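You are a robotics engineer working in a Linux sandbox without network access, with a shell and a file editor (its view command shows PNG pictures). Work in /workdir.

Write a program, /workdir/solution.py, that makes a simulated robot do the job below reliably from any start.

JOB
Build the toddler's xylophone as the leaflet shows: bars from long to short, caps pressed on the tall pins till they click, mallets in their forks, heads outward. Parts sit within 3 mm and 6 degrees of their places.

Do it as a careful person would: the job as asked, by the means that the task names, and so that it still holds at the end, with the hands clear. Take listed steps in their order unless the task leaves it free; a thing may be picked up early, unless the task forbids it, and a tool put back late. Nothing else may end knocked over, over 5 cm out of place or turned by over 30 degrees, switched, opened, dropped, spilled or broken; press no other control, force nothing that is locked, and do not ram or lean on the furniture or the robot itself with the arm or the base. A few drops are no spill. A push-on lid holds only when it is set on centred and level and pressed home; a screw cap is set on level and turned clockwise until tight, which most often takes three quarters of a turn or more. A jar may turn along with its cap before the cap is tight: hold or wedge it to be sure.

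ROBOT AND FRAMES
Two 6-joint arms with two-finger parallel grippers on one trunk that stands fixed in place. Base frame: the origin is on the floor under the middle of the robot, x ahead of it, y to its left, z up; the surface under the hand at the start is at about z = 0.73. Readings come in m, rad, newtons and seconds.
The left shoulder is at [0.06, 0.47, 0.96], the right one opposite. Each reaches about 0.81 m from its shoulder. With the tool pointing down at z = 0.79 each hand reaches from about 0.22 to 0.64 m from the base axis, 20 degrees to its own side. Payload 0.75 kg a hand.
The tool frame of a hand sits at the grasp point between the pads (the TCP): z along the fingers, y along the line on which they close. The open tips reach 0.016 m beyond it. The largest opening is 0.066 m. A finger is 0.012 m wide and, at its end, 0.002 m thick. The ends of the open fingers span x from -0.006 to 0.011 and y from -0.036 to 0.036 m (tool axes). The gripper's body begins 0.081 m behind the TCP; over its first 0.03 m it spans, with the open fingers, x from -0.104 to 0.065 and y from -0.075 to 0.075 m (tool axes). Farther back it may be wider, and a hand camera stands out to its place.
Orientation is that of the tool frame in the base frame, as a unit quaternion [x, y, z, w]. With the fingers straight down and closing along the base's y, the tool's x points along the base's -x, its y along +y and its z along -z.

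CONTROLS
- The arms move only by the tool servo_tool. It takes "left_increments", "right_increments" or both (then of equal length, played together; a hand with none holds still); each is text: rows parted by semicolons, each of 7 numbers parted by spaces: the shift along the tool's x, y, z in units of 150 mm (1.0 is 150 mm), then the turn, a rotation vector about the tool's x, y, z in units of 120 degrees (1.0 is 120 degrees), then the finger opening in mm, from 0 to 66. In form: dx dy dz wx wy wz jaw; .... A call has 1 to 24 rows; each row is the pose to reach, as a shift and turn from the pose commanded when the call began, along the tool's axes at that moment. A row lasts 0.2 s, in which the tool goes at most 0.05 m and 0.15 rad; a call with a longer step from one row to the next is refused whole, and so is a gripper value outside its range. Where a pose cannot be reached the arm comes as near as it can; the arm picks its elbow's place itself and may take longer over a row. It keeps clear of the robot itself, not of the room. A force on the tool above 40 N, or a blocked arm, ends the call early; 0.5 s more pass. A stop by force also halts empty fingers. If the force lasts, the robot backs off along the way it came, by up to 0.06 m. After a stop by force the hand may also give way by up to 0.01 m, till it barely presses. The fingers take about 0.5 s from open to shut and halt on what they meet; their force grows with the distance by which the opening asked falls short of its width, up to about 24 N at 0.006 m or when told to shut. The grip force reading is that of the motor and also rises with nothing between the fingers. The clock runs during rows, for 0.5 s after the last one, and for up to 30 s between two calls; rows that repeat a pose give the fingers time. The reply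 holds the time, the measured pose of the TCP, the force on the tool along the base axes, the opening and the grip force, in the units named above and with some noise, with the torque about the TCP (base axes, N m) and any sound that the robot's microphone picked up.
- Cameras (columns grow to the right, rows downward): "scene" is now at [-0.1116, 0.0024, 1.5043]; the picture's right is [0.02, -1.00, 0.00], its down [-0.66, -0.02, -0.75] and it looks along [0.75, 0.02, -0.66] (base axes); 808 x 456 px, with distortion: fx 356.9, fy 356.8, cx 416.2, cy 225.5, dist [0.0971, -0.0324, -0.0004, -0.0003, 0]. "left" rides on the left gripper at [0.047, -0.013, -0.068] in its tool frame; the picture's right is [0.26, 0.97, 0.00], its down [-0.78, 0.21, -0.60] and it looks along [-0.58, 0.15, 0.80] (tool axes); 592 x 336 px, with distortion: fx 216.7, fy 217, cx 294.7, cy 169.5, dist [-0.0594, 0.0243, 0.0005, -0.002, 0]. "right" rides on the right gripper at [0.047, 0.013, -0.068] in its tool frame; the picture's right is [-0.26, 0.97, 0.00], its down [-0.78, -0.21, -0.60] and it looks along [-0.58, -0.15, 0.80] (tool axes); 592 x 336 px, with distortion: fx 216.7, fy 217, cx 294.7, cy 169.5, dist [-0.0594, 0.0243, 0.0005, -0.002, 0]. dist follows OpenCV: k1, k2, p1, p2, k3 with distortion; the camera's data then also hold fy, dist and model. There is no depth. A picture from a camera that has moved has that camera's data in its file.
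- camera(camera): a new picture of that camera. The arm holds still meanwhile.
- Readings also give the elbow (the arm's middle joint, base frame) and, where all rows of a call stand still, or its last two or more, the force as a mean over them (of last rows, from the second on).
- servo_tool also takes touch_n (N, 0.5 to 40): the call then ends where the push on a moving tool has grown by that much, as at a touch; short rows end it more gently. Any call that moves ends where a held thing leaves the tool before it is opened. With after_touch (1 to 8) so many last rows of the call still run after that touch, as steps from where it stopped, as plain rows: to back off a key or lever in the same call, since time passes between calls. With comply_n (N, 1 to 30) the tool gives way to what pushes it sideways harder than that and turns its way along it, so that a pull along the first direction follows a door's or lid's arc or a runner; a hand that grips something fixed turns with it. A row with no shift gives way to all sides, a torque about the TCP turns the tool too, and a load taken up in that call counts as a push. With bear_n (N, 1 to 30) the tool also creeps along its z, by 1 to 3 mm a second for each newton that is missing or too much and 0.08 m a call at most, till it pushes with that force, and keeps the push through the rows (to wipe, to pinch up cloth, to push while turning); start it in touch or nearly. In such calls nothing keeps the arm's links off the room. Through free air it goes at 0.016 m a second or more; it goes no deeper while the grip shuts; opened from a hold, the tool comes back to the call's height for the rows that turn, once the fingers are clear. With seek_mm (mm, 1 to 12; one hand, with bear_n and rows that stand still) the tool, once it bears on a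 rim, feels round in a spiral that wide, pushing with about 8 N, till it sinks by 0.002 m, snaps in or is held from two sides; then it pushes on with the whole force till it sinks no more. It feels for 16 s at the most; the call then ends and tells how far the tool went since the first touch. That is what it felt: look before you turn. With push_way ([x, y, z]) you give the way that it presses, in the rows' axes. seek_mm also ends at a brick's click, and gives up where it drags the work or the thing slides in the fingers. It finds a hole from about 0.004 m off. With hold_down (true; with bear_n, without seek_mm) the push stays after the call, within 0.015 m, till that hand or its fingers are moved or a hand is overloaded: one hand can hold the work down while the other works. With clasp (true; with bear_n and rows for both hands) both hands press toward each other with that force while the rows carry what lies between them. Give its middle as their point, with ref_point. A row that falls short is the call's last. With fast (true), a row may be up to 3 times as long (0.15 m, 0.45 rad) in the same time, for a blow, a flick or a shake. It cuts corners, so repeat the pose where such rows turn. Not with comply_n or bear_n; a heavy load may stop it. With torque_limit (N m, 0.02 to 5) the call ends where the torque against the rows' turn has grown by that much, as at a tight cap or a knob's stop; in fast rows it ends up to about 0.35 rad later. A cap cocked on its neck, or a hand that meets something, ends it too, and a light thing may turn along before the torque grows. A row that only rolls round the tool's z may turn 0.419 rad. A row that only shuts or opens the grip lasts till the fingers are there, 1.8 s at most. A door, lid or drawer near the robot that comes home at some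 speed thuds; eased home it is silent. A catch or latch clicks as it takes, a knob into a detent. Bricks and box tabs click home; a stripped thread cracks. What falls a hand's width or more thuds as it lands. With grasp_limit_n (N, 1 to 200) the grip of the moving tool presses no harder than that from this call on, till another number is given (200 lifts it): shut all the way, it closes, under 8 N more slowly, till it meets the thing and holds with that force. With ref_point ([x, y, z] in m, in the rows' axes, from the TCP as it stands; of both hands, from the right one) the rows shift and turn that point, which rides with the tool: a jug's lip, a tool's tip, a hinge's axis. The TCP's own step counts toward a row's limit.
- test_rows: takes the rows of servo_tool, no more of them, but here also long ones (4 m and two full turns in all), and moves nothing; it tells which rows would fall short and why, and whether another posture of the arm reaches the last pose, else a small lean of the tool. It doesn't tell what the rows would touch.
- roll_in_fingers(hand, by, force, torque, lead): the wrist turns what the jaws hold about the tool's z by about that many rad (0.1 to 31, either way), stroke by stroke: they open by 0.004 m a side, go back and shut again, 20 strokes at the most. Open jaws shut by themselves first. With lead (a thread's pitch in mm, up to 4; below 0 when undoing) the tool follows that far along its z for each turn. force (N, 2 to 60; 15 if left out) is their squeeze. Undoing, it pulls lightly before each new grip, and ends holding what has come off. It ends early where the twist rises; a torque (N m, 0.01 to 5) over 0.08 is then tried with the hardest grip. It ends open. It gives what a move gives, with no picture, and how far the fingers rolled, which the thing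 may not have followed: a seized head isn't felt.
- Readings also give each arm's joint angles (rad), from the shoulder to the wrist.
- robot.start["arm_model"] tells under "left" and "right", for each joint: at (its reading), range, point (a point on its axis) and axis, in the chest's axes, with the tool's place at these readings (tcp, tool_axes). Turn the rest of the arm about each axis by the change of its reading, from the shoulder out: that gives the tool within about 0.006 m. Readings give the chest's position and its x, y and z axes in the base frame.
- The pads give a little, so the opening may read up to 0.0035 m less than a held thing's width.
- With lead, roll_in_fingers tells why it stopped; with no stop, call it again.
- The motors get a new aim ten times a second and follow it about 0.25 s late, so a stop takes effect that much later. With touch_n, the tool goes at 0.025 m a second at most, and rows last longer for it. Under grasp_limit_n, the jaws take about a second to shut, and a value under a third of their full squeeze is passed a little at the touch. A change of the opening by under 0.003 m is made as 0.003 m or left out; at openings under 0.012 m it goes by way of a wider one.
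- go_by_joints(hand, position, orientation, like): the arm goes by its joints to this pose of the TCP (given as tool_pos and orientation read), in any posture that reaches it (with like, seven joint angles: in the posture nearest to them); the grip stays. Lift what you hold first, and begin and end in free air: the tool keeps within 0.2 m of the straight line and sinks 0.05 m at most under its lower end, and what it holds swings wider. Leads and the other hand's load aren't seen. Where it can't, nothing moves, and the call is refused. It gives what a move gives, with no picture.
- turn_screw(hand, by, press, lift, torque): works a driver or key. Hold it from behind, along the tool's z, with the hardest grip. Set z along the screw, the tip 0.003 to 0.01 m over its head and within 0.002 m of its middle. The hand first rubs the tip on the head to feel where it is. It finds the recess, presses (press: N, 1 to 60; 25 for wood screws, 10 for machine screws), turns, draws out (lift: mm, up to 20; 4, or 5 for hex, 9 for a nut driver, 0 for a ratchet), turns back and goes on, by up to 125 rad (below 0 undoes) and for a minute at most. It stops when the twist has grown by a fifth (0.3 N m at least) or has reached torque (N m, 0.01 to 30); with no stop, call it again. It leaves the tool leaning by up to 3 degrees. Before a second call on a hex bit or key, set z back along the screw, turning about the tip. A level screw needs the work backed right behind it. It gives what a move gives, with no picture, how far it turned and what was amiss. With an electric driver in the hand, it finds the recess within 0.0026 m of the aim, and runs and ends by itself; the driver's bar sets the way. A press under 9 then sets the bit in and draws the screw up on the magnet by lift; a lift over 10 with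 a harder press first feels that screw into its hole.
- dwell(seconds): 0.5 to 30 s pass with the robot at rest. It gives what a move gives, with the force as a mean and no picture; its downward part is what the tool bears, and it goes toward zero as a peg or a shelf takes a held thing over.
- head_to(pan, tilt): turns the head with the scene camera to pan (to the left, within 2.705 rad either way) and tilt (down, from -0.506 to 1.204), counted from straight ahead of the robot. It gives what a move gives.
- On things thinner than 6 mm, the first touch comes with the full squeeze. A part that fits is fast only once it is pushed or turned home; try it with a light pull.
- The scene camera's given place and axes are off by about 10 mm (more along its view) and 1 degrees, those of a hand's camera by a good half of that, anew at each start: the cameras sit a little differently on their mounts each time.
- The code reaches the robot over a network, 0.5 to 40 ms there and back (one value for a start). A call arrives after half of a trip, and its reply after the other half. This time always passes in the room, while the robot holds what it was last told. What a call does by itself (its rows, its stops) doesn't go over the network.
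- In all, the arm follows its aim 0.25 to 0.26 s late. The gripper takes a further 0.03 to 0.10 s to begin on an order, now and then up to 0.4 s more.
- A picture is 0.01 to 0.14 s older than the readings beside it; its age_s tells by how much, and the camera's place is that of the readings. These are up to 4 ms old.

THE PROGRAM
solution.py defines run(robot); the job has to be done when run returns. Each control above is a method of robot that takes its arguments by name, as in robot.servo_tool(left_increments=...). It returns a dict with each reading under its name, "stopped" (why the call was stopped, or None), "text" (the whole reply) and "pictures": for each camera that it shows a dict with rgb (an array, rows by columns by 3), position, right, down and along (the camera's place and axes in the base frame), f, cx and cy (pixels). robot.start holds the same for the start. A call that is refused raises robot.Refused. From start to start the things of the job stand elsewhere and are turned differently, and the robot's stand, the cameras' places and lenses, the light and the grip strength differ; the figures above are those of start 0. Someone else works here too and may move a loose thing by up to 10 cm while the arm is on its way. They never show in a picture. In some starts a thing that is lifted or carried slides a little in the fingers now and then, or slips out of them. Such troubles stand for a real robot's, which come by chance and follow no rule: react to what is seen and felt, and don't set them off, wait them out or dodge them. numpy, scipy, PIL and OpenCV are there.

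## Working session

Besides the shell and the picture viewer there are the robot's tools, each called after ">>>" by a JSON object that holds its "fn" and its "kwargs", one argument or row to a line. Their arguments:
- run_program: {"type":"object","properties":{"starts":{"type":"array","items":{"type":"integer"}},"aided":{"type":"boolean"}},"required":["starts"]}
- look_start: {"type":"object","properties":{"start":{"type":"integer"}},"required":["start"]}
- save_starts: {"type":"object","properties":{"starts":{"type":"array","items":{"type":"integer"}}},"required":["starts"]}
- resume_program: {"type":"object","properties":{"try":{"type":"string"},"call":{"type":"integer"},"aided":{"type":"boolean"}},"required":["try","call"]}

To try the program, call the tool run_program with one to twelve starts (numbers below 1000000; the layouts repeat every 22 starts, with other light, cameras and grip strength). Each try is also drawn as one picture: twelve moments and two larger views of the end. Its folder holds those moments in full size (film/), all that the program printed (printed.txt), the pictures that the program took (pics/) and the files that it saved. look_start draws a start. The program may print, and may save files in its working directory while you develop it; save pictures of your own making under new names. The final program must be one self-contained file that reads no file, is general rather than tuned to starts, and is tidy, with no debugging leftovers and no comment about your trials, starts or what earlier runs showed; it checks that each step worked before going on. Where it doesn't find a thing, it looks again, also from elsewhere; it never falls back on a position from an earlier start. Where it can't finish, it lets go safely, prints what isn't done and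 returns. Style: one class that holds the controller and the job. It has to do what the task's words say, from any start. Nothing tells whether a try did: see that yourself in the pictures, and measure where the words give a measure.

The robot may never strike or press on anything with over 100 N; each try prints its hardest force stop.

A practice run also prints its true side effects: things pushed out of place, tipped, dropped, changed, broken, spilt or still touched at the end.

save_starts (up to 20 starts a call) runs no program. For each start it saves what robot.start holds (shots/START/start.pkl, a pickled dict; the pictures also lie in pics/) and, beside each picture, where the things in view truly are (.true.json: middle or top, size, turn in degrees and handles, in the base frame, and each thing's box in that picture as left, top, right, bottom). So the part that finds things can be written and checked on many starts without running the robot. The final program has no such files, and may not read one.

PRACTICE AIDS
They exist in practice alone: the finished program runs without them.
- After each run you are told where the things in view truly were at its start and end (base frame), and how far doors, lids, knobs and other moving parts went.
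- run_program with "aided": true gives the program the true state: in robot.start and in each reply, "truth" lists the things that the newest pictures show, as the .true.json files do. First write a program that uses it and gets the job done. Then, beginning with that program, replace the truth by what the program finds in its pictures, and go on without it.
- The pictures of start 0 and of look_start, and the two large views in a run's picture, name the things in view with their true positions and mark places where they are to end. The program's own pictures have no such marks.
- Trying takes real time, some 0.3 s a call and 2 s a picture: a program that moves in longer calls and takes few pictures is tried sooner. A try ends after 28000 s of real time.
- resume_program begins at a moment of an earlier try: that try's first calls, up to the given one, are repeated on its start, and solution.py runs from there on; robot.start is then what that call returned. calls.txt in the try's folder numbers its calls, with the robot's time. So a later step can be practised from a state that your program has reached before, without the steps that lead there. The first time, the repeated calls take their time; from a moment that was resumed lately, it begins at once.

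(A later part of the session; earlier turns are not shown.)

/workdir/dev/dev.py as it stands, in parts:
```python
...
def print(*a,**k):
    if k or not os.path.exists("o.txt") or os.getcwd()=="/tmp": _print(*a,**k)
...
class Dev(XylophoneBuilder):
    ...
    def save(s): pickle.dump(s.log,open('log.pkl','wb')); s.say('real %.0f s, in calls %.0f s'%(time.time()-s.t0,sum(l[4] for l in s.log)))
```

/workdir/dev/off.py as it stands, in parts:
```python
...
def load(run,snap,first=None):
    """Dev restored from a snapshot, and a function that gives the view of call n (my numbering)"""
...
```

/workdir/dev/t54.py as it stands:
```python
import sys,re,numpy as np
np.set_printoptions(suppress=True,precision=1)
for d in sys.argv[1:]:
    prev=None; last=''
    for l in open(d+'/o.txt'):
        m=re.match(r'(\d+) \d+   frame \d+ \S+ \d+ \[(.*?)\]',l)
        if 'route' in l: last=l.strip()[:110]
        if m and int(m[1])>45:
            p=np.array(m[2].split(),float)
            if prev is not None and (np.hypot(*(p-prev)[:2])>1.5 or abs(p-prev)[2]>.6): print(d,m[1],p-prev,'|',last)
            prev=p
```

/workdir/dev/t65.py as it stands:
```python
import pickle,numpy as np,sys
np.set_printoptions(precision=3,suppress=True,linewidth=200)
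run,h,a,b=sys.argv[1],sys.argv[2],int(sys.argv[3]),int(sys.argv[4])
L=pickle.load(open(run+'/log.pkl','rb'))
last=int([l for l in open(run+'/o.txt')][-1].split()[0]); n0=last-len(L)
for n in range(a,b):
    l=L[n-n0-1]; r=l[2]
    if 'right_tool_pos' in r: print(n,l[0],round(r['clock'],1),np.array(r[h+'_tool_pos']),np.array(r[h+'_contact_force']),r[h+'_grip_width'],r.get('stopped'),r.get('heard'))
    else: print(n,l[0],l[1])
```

View /workdir/v/s179.png

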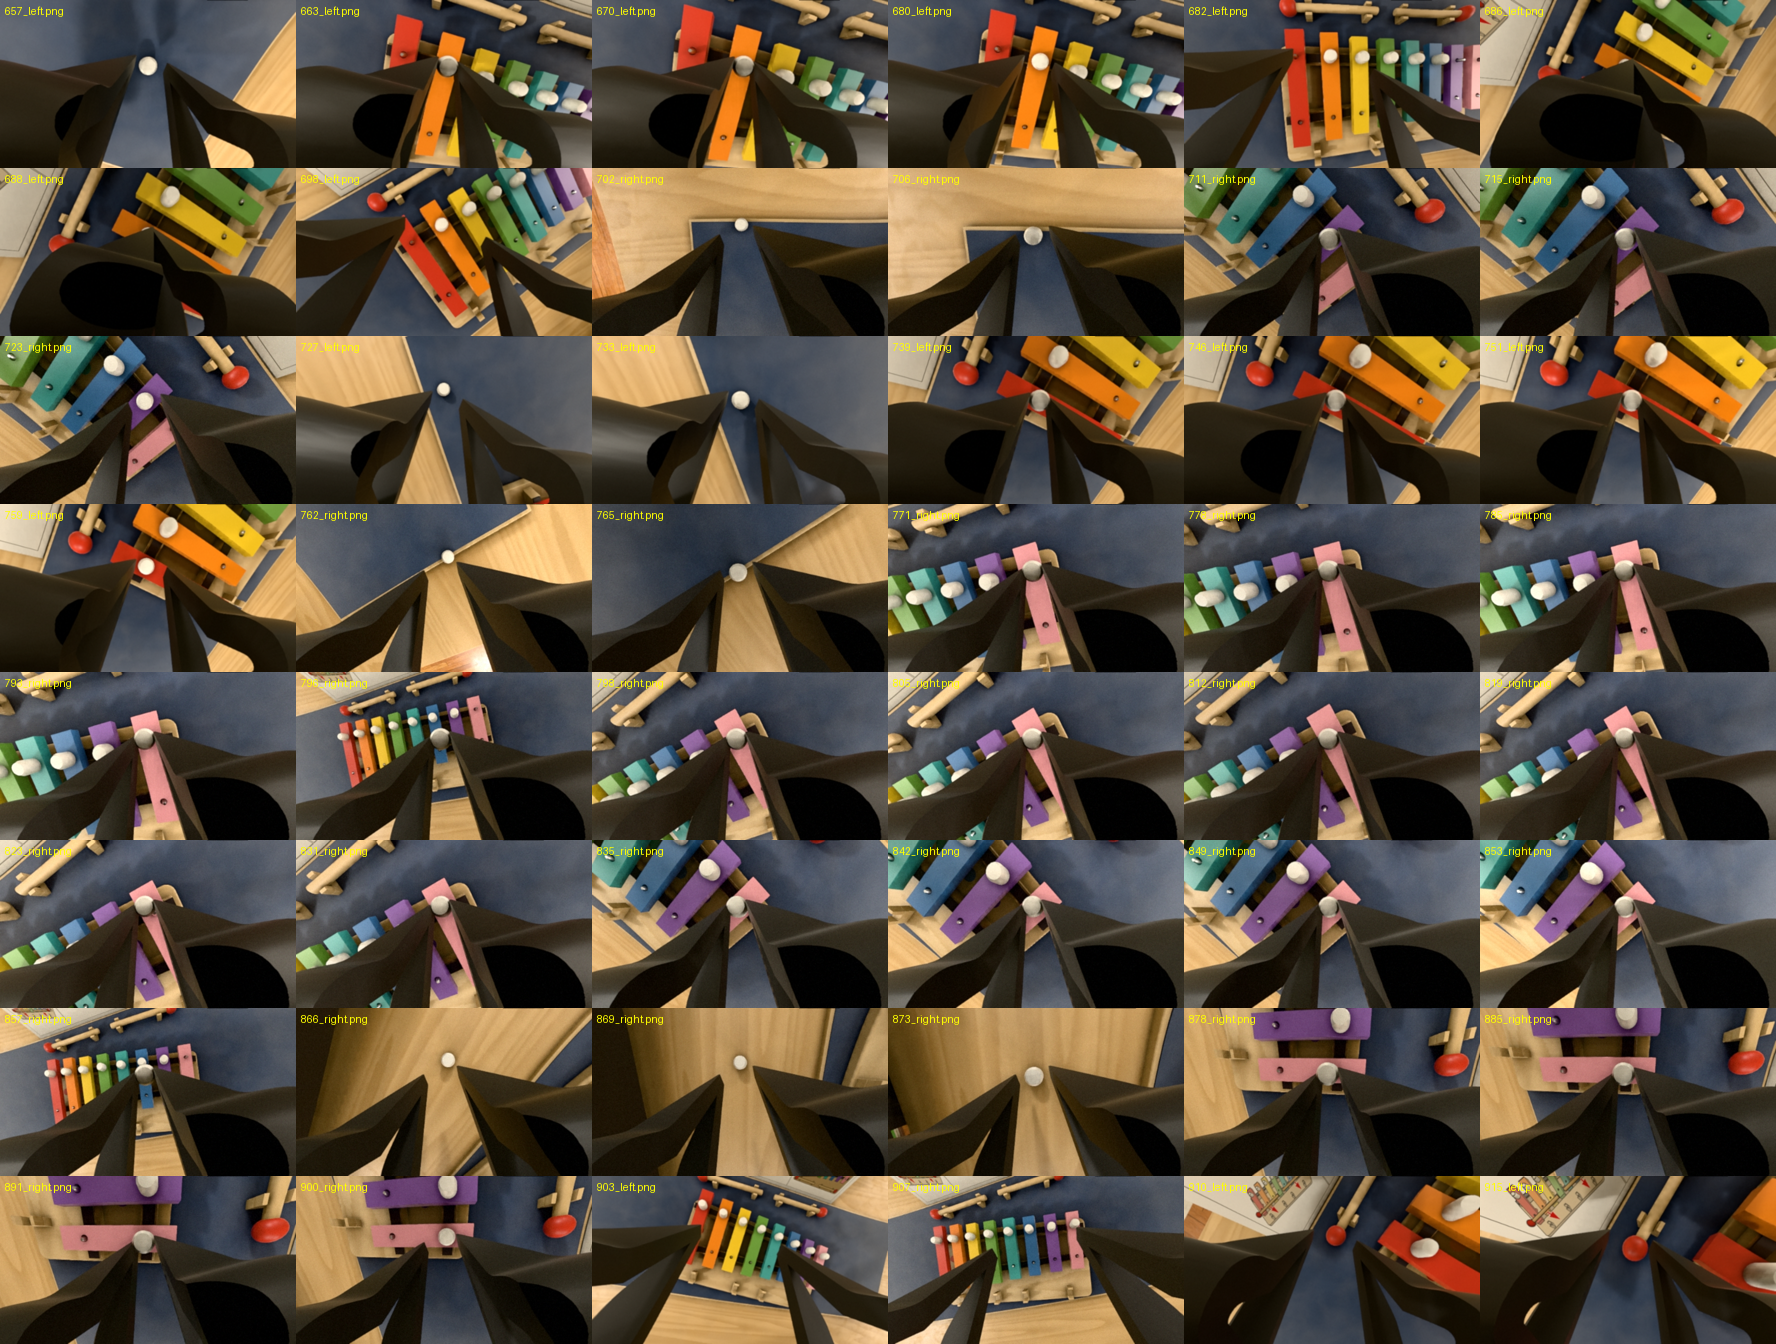

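```bash
cd /workdir && sed -n '/^48[0-9] /,/^53[0-9] /p' runs/037_start106/o.txt | cut -c1-170 | head -60; python3 dev/t65.py runs/037_start106 right 487 516; python3 dev/t54.py $(ls runs/03[3-9]*/o.txt runs/04[0-6]*/o.txt | xargs -n1 dirname) | cut -c1-140
```

```text
481 817   check cap [ 587.8 -446.     7.     0.1    0.     0. ] d [2.  1.2 0. ] 1.00 48
485 823   check cap [ 588.1 -445.7    8.6    0.3   -0.1   -0. ] d [0.3 0.3 1.6] 1.00 58
488 827   gripped w 15.0 short -0.6 [-1.7 -0.  -0. ]
489 828 route cap right final cost 0.27 [ 573.6 -154.    62.7] az 60 tilt 25 xz 0.42 lee 0.36
491 831   held d [ 1.1  0.5 -3. ] [0.3 1.6 0.1] 0.75 43
491 831   frame 491 0.78 209 [513.5 -34.6   0. ] corr [ 0. -0.  0.] sd [0.1 0.1 0.1]
498 846   held d [-0.2  0.2  0.9] [0.1 0.5 0. ] 0.80 45
498 846   frame 498 0.72 153 [513.6 -34.7   0.1] corr [-0.2  0.1 -0.5] sd [0.1 0.1 0.1]
498 846   lined [-0.  -0.8  7.4] 0.4
501 850   held d [ 0.1 -0.1 -0. ] [0.  0.4 0. ] 0.80 45
501 850   frame 501 0.72 169 [509.1 -35.6  -1.1] corr [ 0.1  0.1 -0.2] sd [0.1 0.1 0.1]
501 850   lined [ 7.2  2.5 12.7] 0.7
506 860   held d [-1.7 -0.5  4.2] [-0.5 -0.4 -0.2] 0.75 43
506 860   frame 506 0.69 162 [505.7 -36.5  -2.3] corr [ 0.1  0.1 -0.4] sd [0.1 0.1 0.1]
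506 860   lined [5.8 2.8 8.2] 0.8
510 868   held d [-0.1 -0.   0.1] [-0.2  0.3 -0.1] 0.79 46
510 868   frame 510 0.74 177 [505.5 -36.4  -2.4] corr [ 0.2 -0.  -0.1] sd [0.1 0.1 0.1]
510 868   lined [ 0.2 -0.7  9.7] 0.3
511 870 entered [-0.  -1.   2.3]
512 871 press 12 [2.0, 1.9, 10.1] 1.3954148776299524
513 872 KEY heard snap
513 872 press 18 [5.3, 3.9, 16.3] 2.796554314300481
517 876   frame 517 0.74 214 [505.4 -36.4  -2.5] corr [ 0.   0.1 -0.1] sd [0.1 0.1 0.1]
517 876   verify cap [0.  0.7 1.1] 1.00 58
517 876 DONE the purple bar's cap
517 876 route cap left final cost 0.06 [471.  371.1  17.5] az -150 tilt 25 xz 0.42 lee 0.41
521 887   check cap [464.2 366.    7.   -0.1  -0.    3. ] d [ 1.3 -0.4  0. ] 1.00 52
526 896   check cap [464.4 365.8   7.9  -0.1  -0.2   3. ] d [ 0.2 -0.2  0.9] 1.00 58
528 898   gripped w 14.5 short 0.2 [2.4 0.  1.8]
529 900 route cap left final cost 0.22 [583.5 116.   62.9] az -18 tilt 25 xz 0.42 lee 0.28
532 907   held d [ 0.3 -0.3  1.6] [0.  1.6 0. ] 0.84 37
487 servo_tool 826.0 [ 0.587 -0.456  0.755] [-1.2  0.1  0.7] 0.0255 None None
488 servo_tool 827.0 [ 0.586 -0.456  0.755] [-2.1  1.7  3.7] 0.015 None None
489 servo_tool 828.5 [ 0.585 -0.457  0.782] [ 0.1  1.  -1.9] 0.015 None None
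490 servo_tool 831.2 [ 0.572 -0.152  0.826] [-3.4 -2.2  0.9] 0.015 None None
491 camera {'camera': 'right'}
492 servo_tool 833.9 [ 0.575 -0.152  0.809] [-0.6  0.3  0.6] 0.015 None None
493 servo_tool 836.2 [ 0.576 -0.15   0.812] [-0.6  0.3  3.6] 0.0147 None None
494 servo_tool 838.5 [ 0.576 -0.149  0.812] [-0.5 -0.2  5.6] 0.0147 None None
495 servo_tool 840.9 [ 0.574 -0.15   0.812] [-0.5 -0.5  4.8] 0.0147 None None
496 servo_tool 843.2 [ 0.575 -0.149  0.812] [-0.7 -0.4  6. ] 0.0147 None None
497 servo_tool 845.5 [ 0.575 -0.152  0.807] [0.9 1.7 2.1] 0.0147 None None
498 camera {'camera': 'right'}
499 servo_tool 848.2 [ 0.575 -0.151  0.812] [-0.4  0.6  5.5] 0.0147 None None
500 servo_tool 850.5 [ 0.575 -0.151  0.812] [-0.7  0.6  5.7] 0.0147 None None
501 camera {'camera': 'right'}
502 servo_tool 853.2 [ 0.568 -0.154  0.806] [0.9 0.9 1.9] 0.0147 None None
503 servo_tool 855.6 [ 0.569 -0.152  0.812] [-0.6 -0.2  6.5] 0.0147 None None
504 servo_tool 857.9 [ 0.567 -0.153  0.812] [-1.8 -1.2  6.1] 0.0147 None None
505 servo_tool 860.2 [ 0.568 -0.153  0.812] [-1.6  0.3  5.9] 0.0147 None None
506 camera {'camera': 'right'}
507 servo_tool 862.9 [ 0.562 -0.158  0.812] [ 0.  -0.9  2.3] 0.0147 None None
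508 servo_tool 865.3 [ 0.562 -0.157  0.812] [0.7 0.2 2.1] 0.0147 None None
509 servo_tool 867.6 [ 0.562 -0.156  0.814] [ 0.5 -0.5  1.9] 0.0147 None None
510 camera {'camera': 'right'}
511 servo_tool 869.5 [ 0.562 -0.157  0.806] [-0.2  0.   1.4] 0.0147 None None
512 servo_tool 870.8 [ 0.561 -0.157  0.805] [ 2.   1.9 10.1] 0.0147 None None
513 servo_tool 872.1 [ 0.561 -0.156  0.803] [ 5.3  3.9 16.3] 0.0147 None snap
514 servo_tool 873.5 [ 0.561 -0.156  0.803] [ 0.  -0.5  3. ] 0.0147 None None
515 servo_tool 874.4 [ 0.56  -0.157  0.802] [-1.1 -0.2  0.8] 0.0248 None None
runs/033_start98 562 [-5.9  2.8  1.8] | 538 941 route cap left final cost 0.88 [586.4  36.6  63.8] az -60 tilt 30 xz 0.50 lee 0.09
runs/037_start106 501 [-4.5 -0.9 -1.2] | 489 828 route cap right final cost 0.27 [ 573.6 -154.    62.7] az 60 tilt 25 xz 0.42 lee 0.36
runs/037_start106 506 [-3.4 -0.9 -1.2] | 489 828 route cap right final cost 0.27 [ 573.6 -154.    62.7] az 60 tilt 25 xz 0.42 lee 0.36
runs/037_start107 634 [-6.2  3.9  0.5] | 632 1050 route mallet left final cost 0.02 [432.6 113.4  36.1] az 66 tilt 28 xz 0.41 lee 0.23
runs/044_start158 138 [-3.1  1.   0.9] | 104 190 route orange bar left final cost 0.00 [540.5  74.5  48.6] az -0 tilt 30 xz 0.50 lee 0.26
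runs/045_start145 645 [-9.2 12.4  1.2] | 612 1027 route orange bar left rest [ 280.     0.    -3.5   -0.    -0.  -135. ] cost 1.01 [283.3   
runs/045_start145 660 [-10.7  14.3   1.4] | 612 1027 route orange bar left rest [ 280.     0.    -3.5   -0.    -0.  -135. ] cost 1.01 [283.3
runs/045_start145 1021 [-1.7 -0.1 -0.1] | 1018 1725 route mallet right final cost 0.00 [ 414.  -119.7   38.3] az 3 tilt 30 xz 0.00 lee 0.29
runs/045_start146 438 [-8.8 97.5 -6.8] | 429 773 route pink bar right final cost 0.23 [ 526.3 -189.7   51.5] az 0 tilt 20 xz 0.34 lee 0.46
runs/045_start149 683 [-3.6 -5.7 -1. ] | 655 1108 route pink bar right rest [ 280.  -260.    -3.5   -0.     0.   180. ] cost 1.01 [ 285.3 -2
```

```bash
cd /workdir && python3 - <<'E'
import json,glob,os,numpy as np
from PIL import Image, ImageDraw
np.set_printoptions(precision=1,suppress=True)
ns=[711,715,765,771,778,785,793,798,805,812,835,842,878,885,891]
im=Image.new('RGB',(360*5,360*3))
for k,n in enumerate(ns):
    f=f'/workdir/runs/047_start179/pics/{n}_right.png'; j=json.load(open(f[:-3]+'json'))
    print(n,np.array(j['position'])*1000,np.array(j['along']).round(2).tolist())
    a=Image.open(f).convert('RGB').crop((230,70,350,190)).resize((360,360),Image.BICUBIC); ImageDraw.Draw(a).text((5,5),str(n),fill=(255,255,0)); im.paste(a,(k%5*360,k//5*360))
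im.save('/workdir/v/s179b.png')
E
```

```text
711 [ 596.9 -102.   907.5] [-0.26, -0.04, -0.97]
715 [601.3 -99.1 900.1] [-0.27, -0.06, -0.96]
765 [ 621.  -450.6  862.2] [-0.18, -0.07, -0.98]
771 [ 587.9 -163.9  902. ] [-0.22, 0.18, -0.96]
778 [ 589.7 -158.2  892.3] [-0.23, 0.18, -0.96]
785 [ 588.3 -157.3  892. ] [-0.24, 0.18, -0.95]
793 [ 581.3 -159.9  891.8] [-0.19, 0.19, -0.96]
798 [ 578.3 -164.5  900.3] [-0.2, 0.23, -0.95]
805 [ 576.4 -162.5  895.2] [-0.18, 0.23, -0.96]
812 [ 575.  -159.8  891.1] [-0.18, 0.22, -0.96]
835 [ 578.8 -153.1  907.3] [-0.27, -0.03, -0.96]
842 [ 577.2 -155.7  898.4] [-0.24, -0.02, -0.97]
878 [ 558.7 -148.3  911. ] [-0.15, -0.15, -0.98]
885 [ 563.8 -144.5  901.8] [-0.14, -0.19, -0.97]
891 [ 564.2 -144.8  900.5] [-0.15, -0.19, -0.97]
```

View /workdir/v/s179b.png

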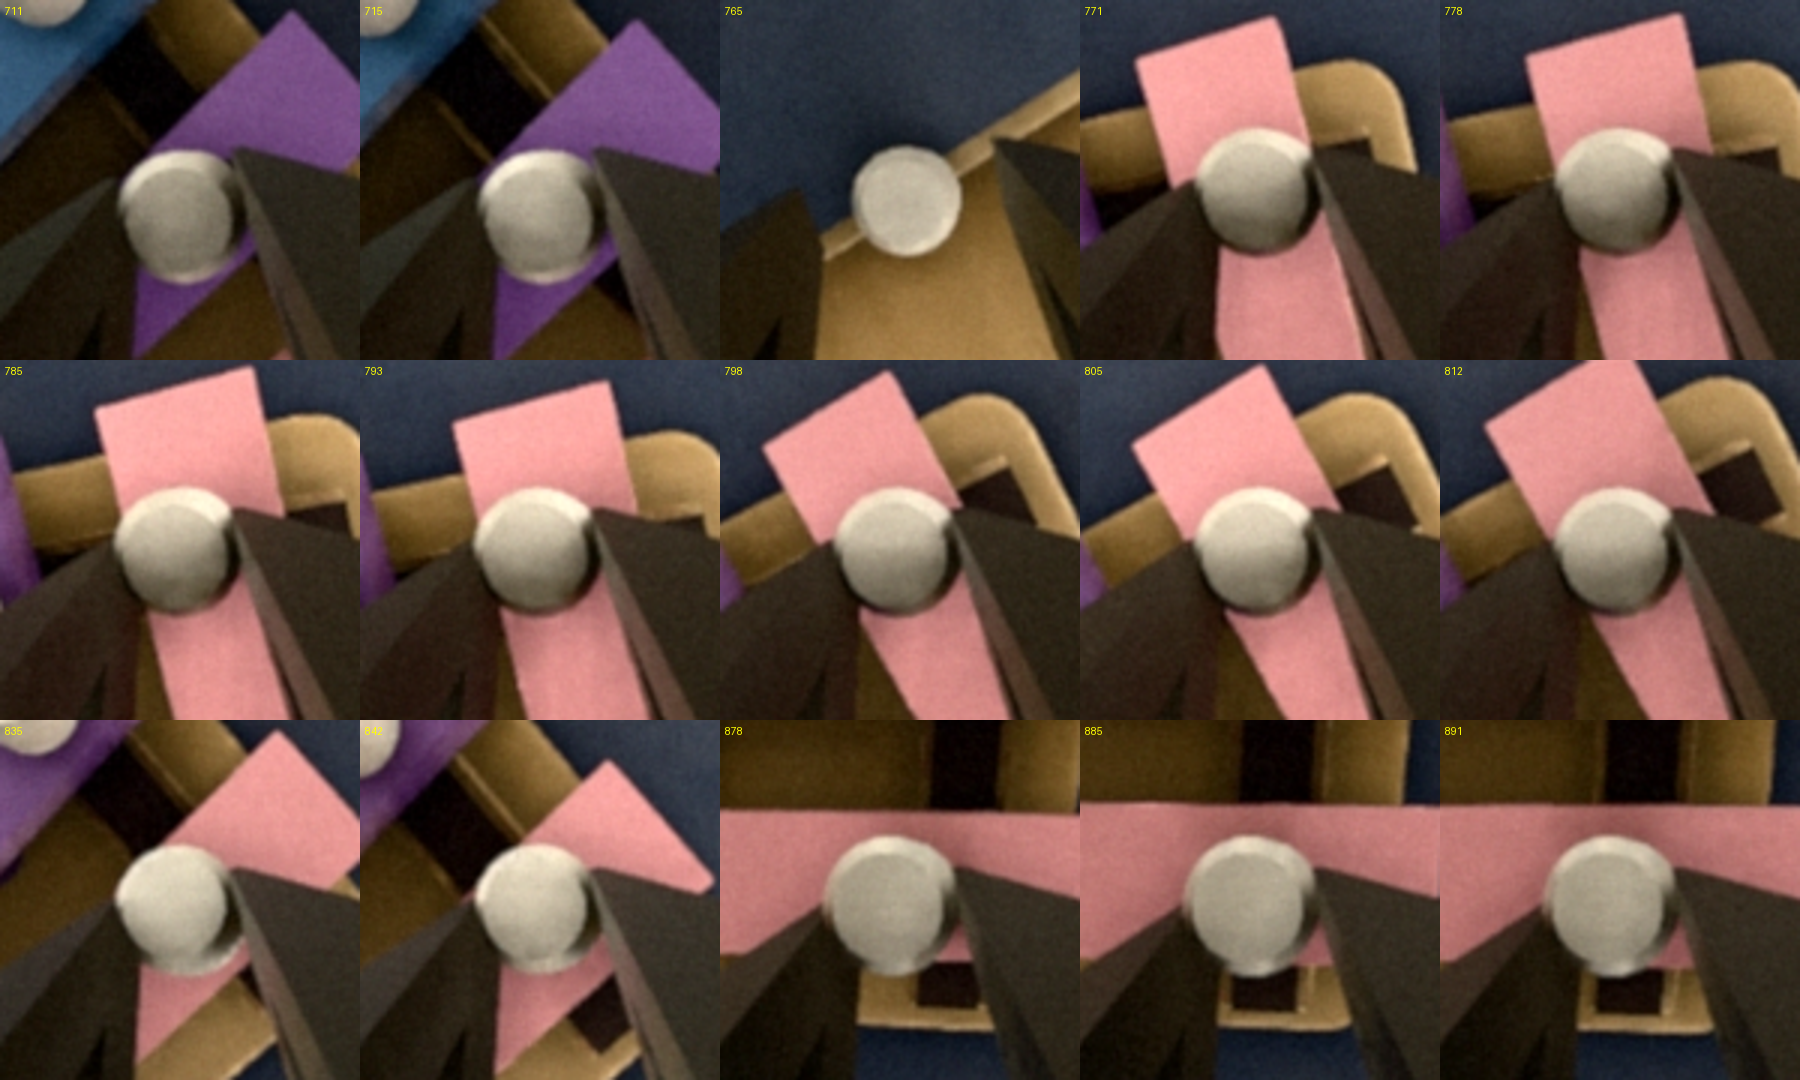

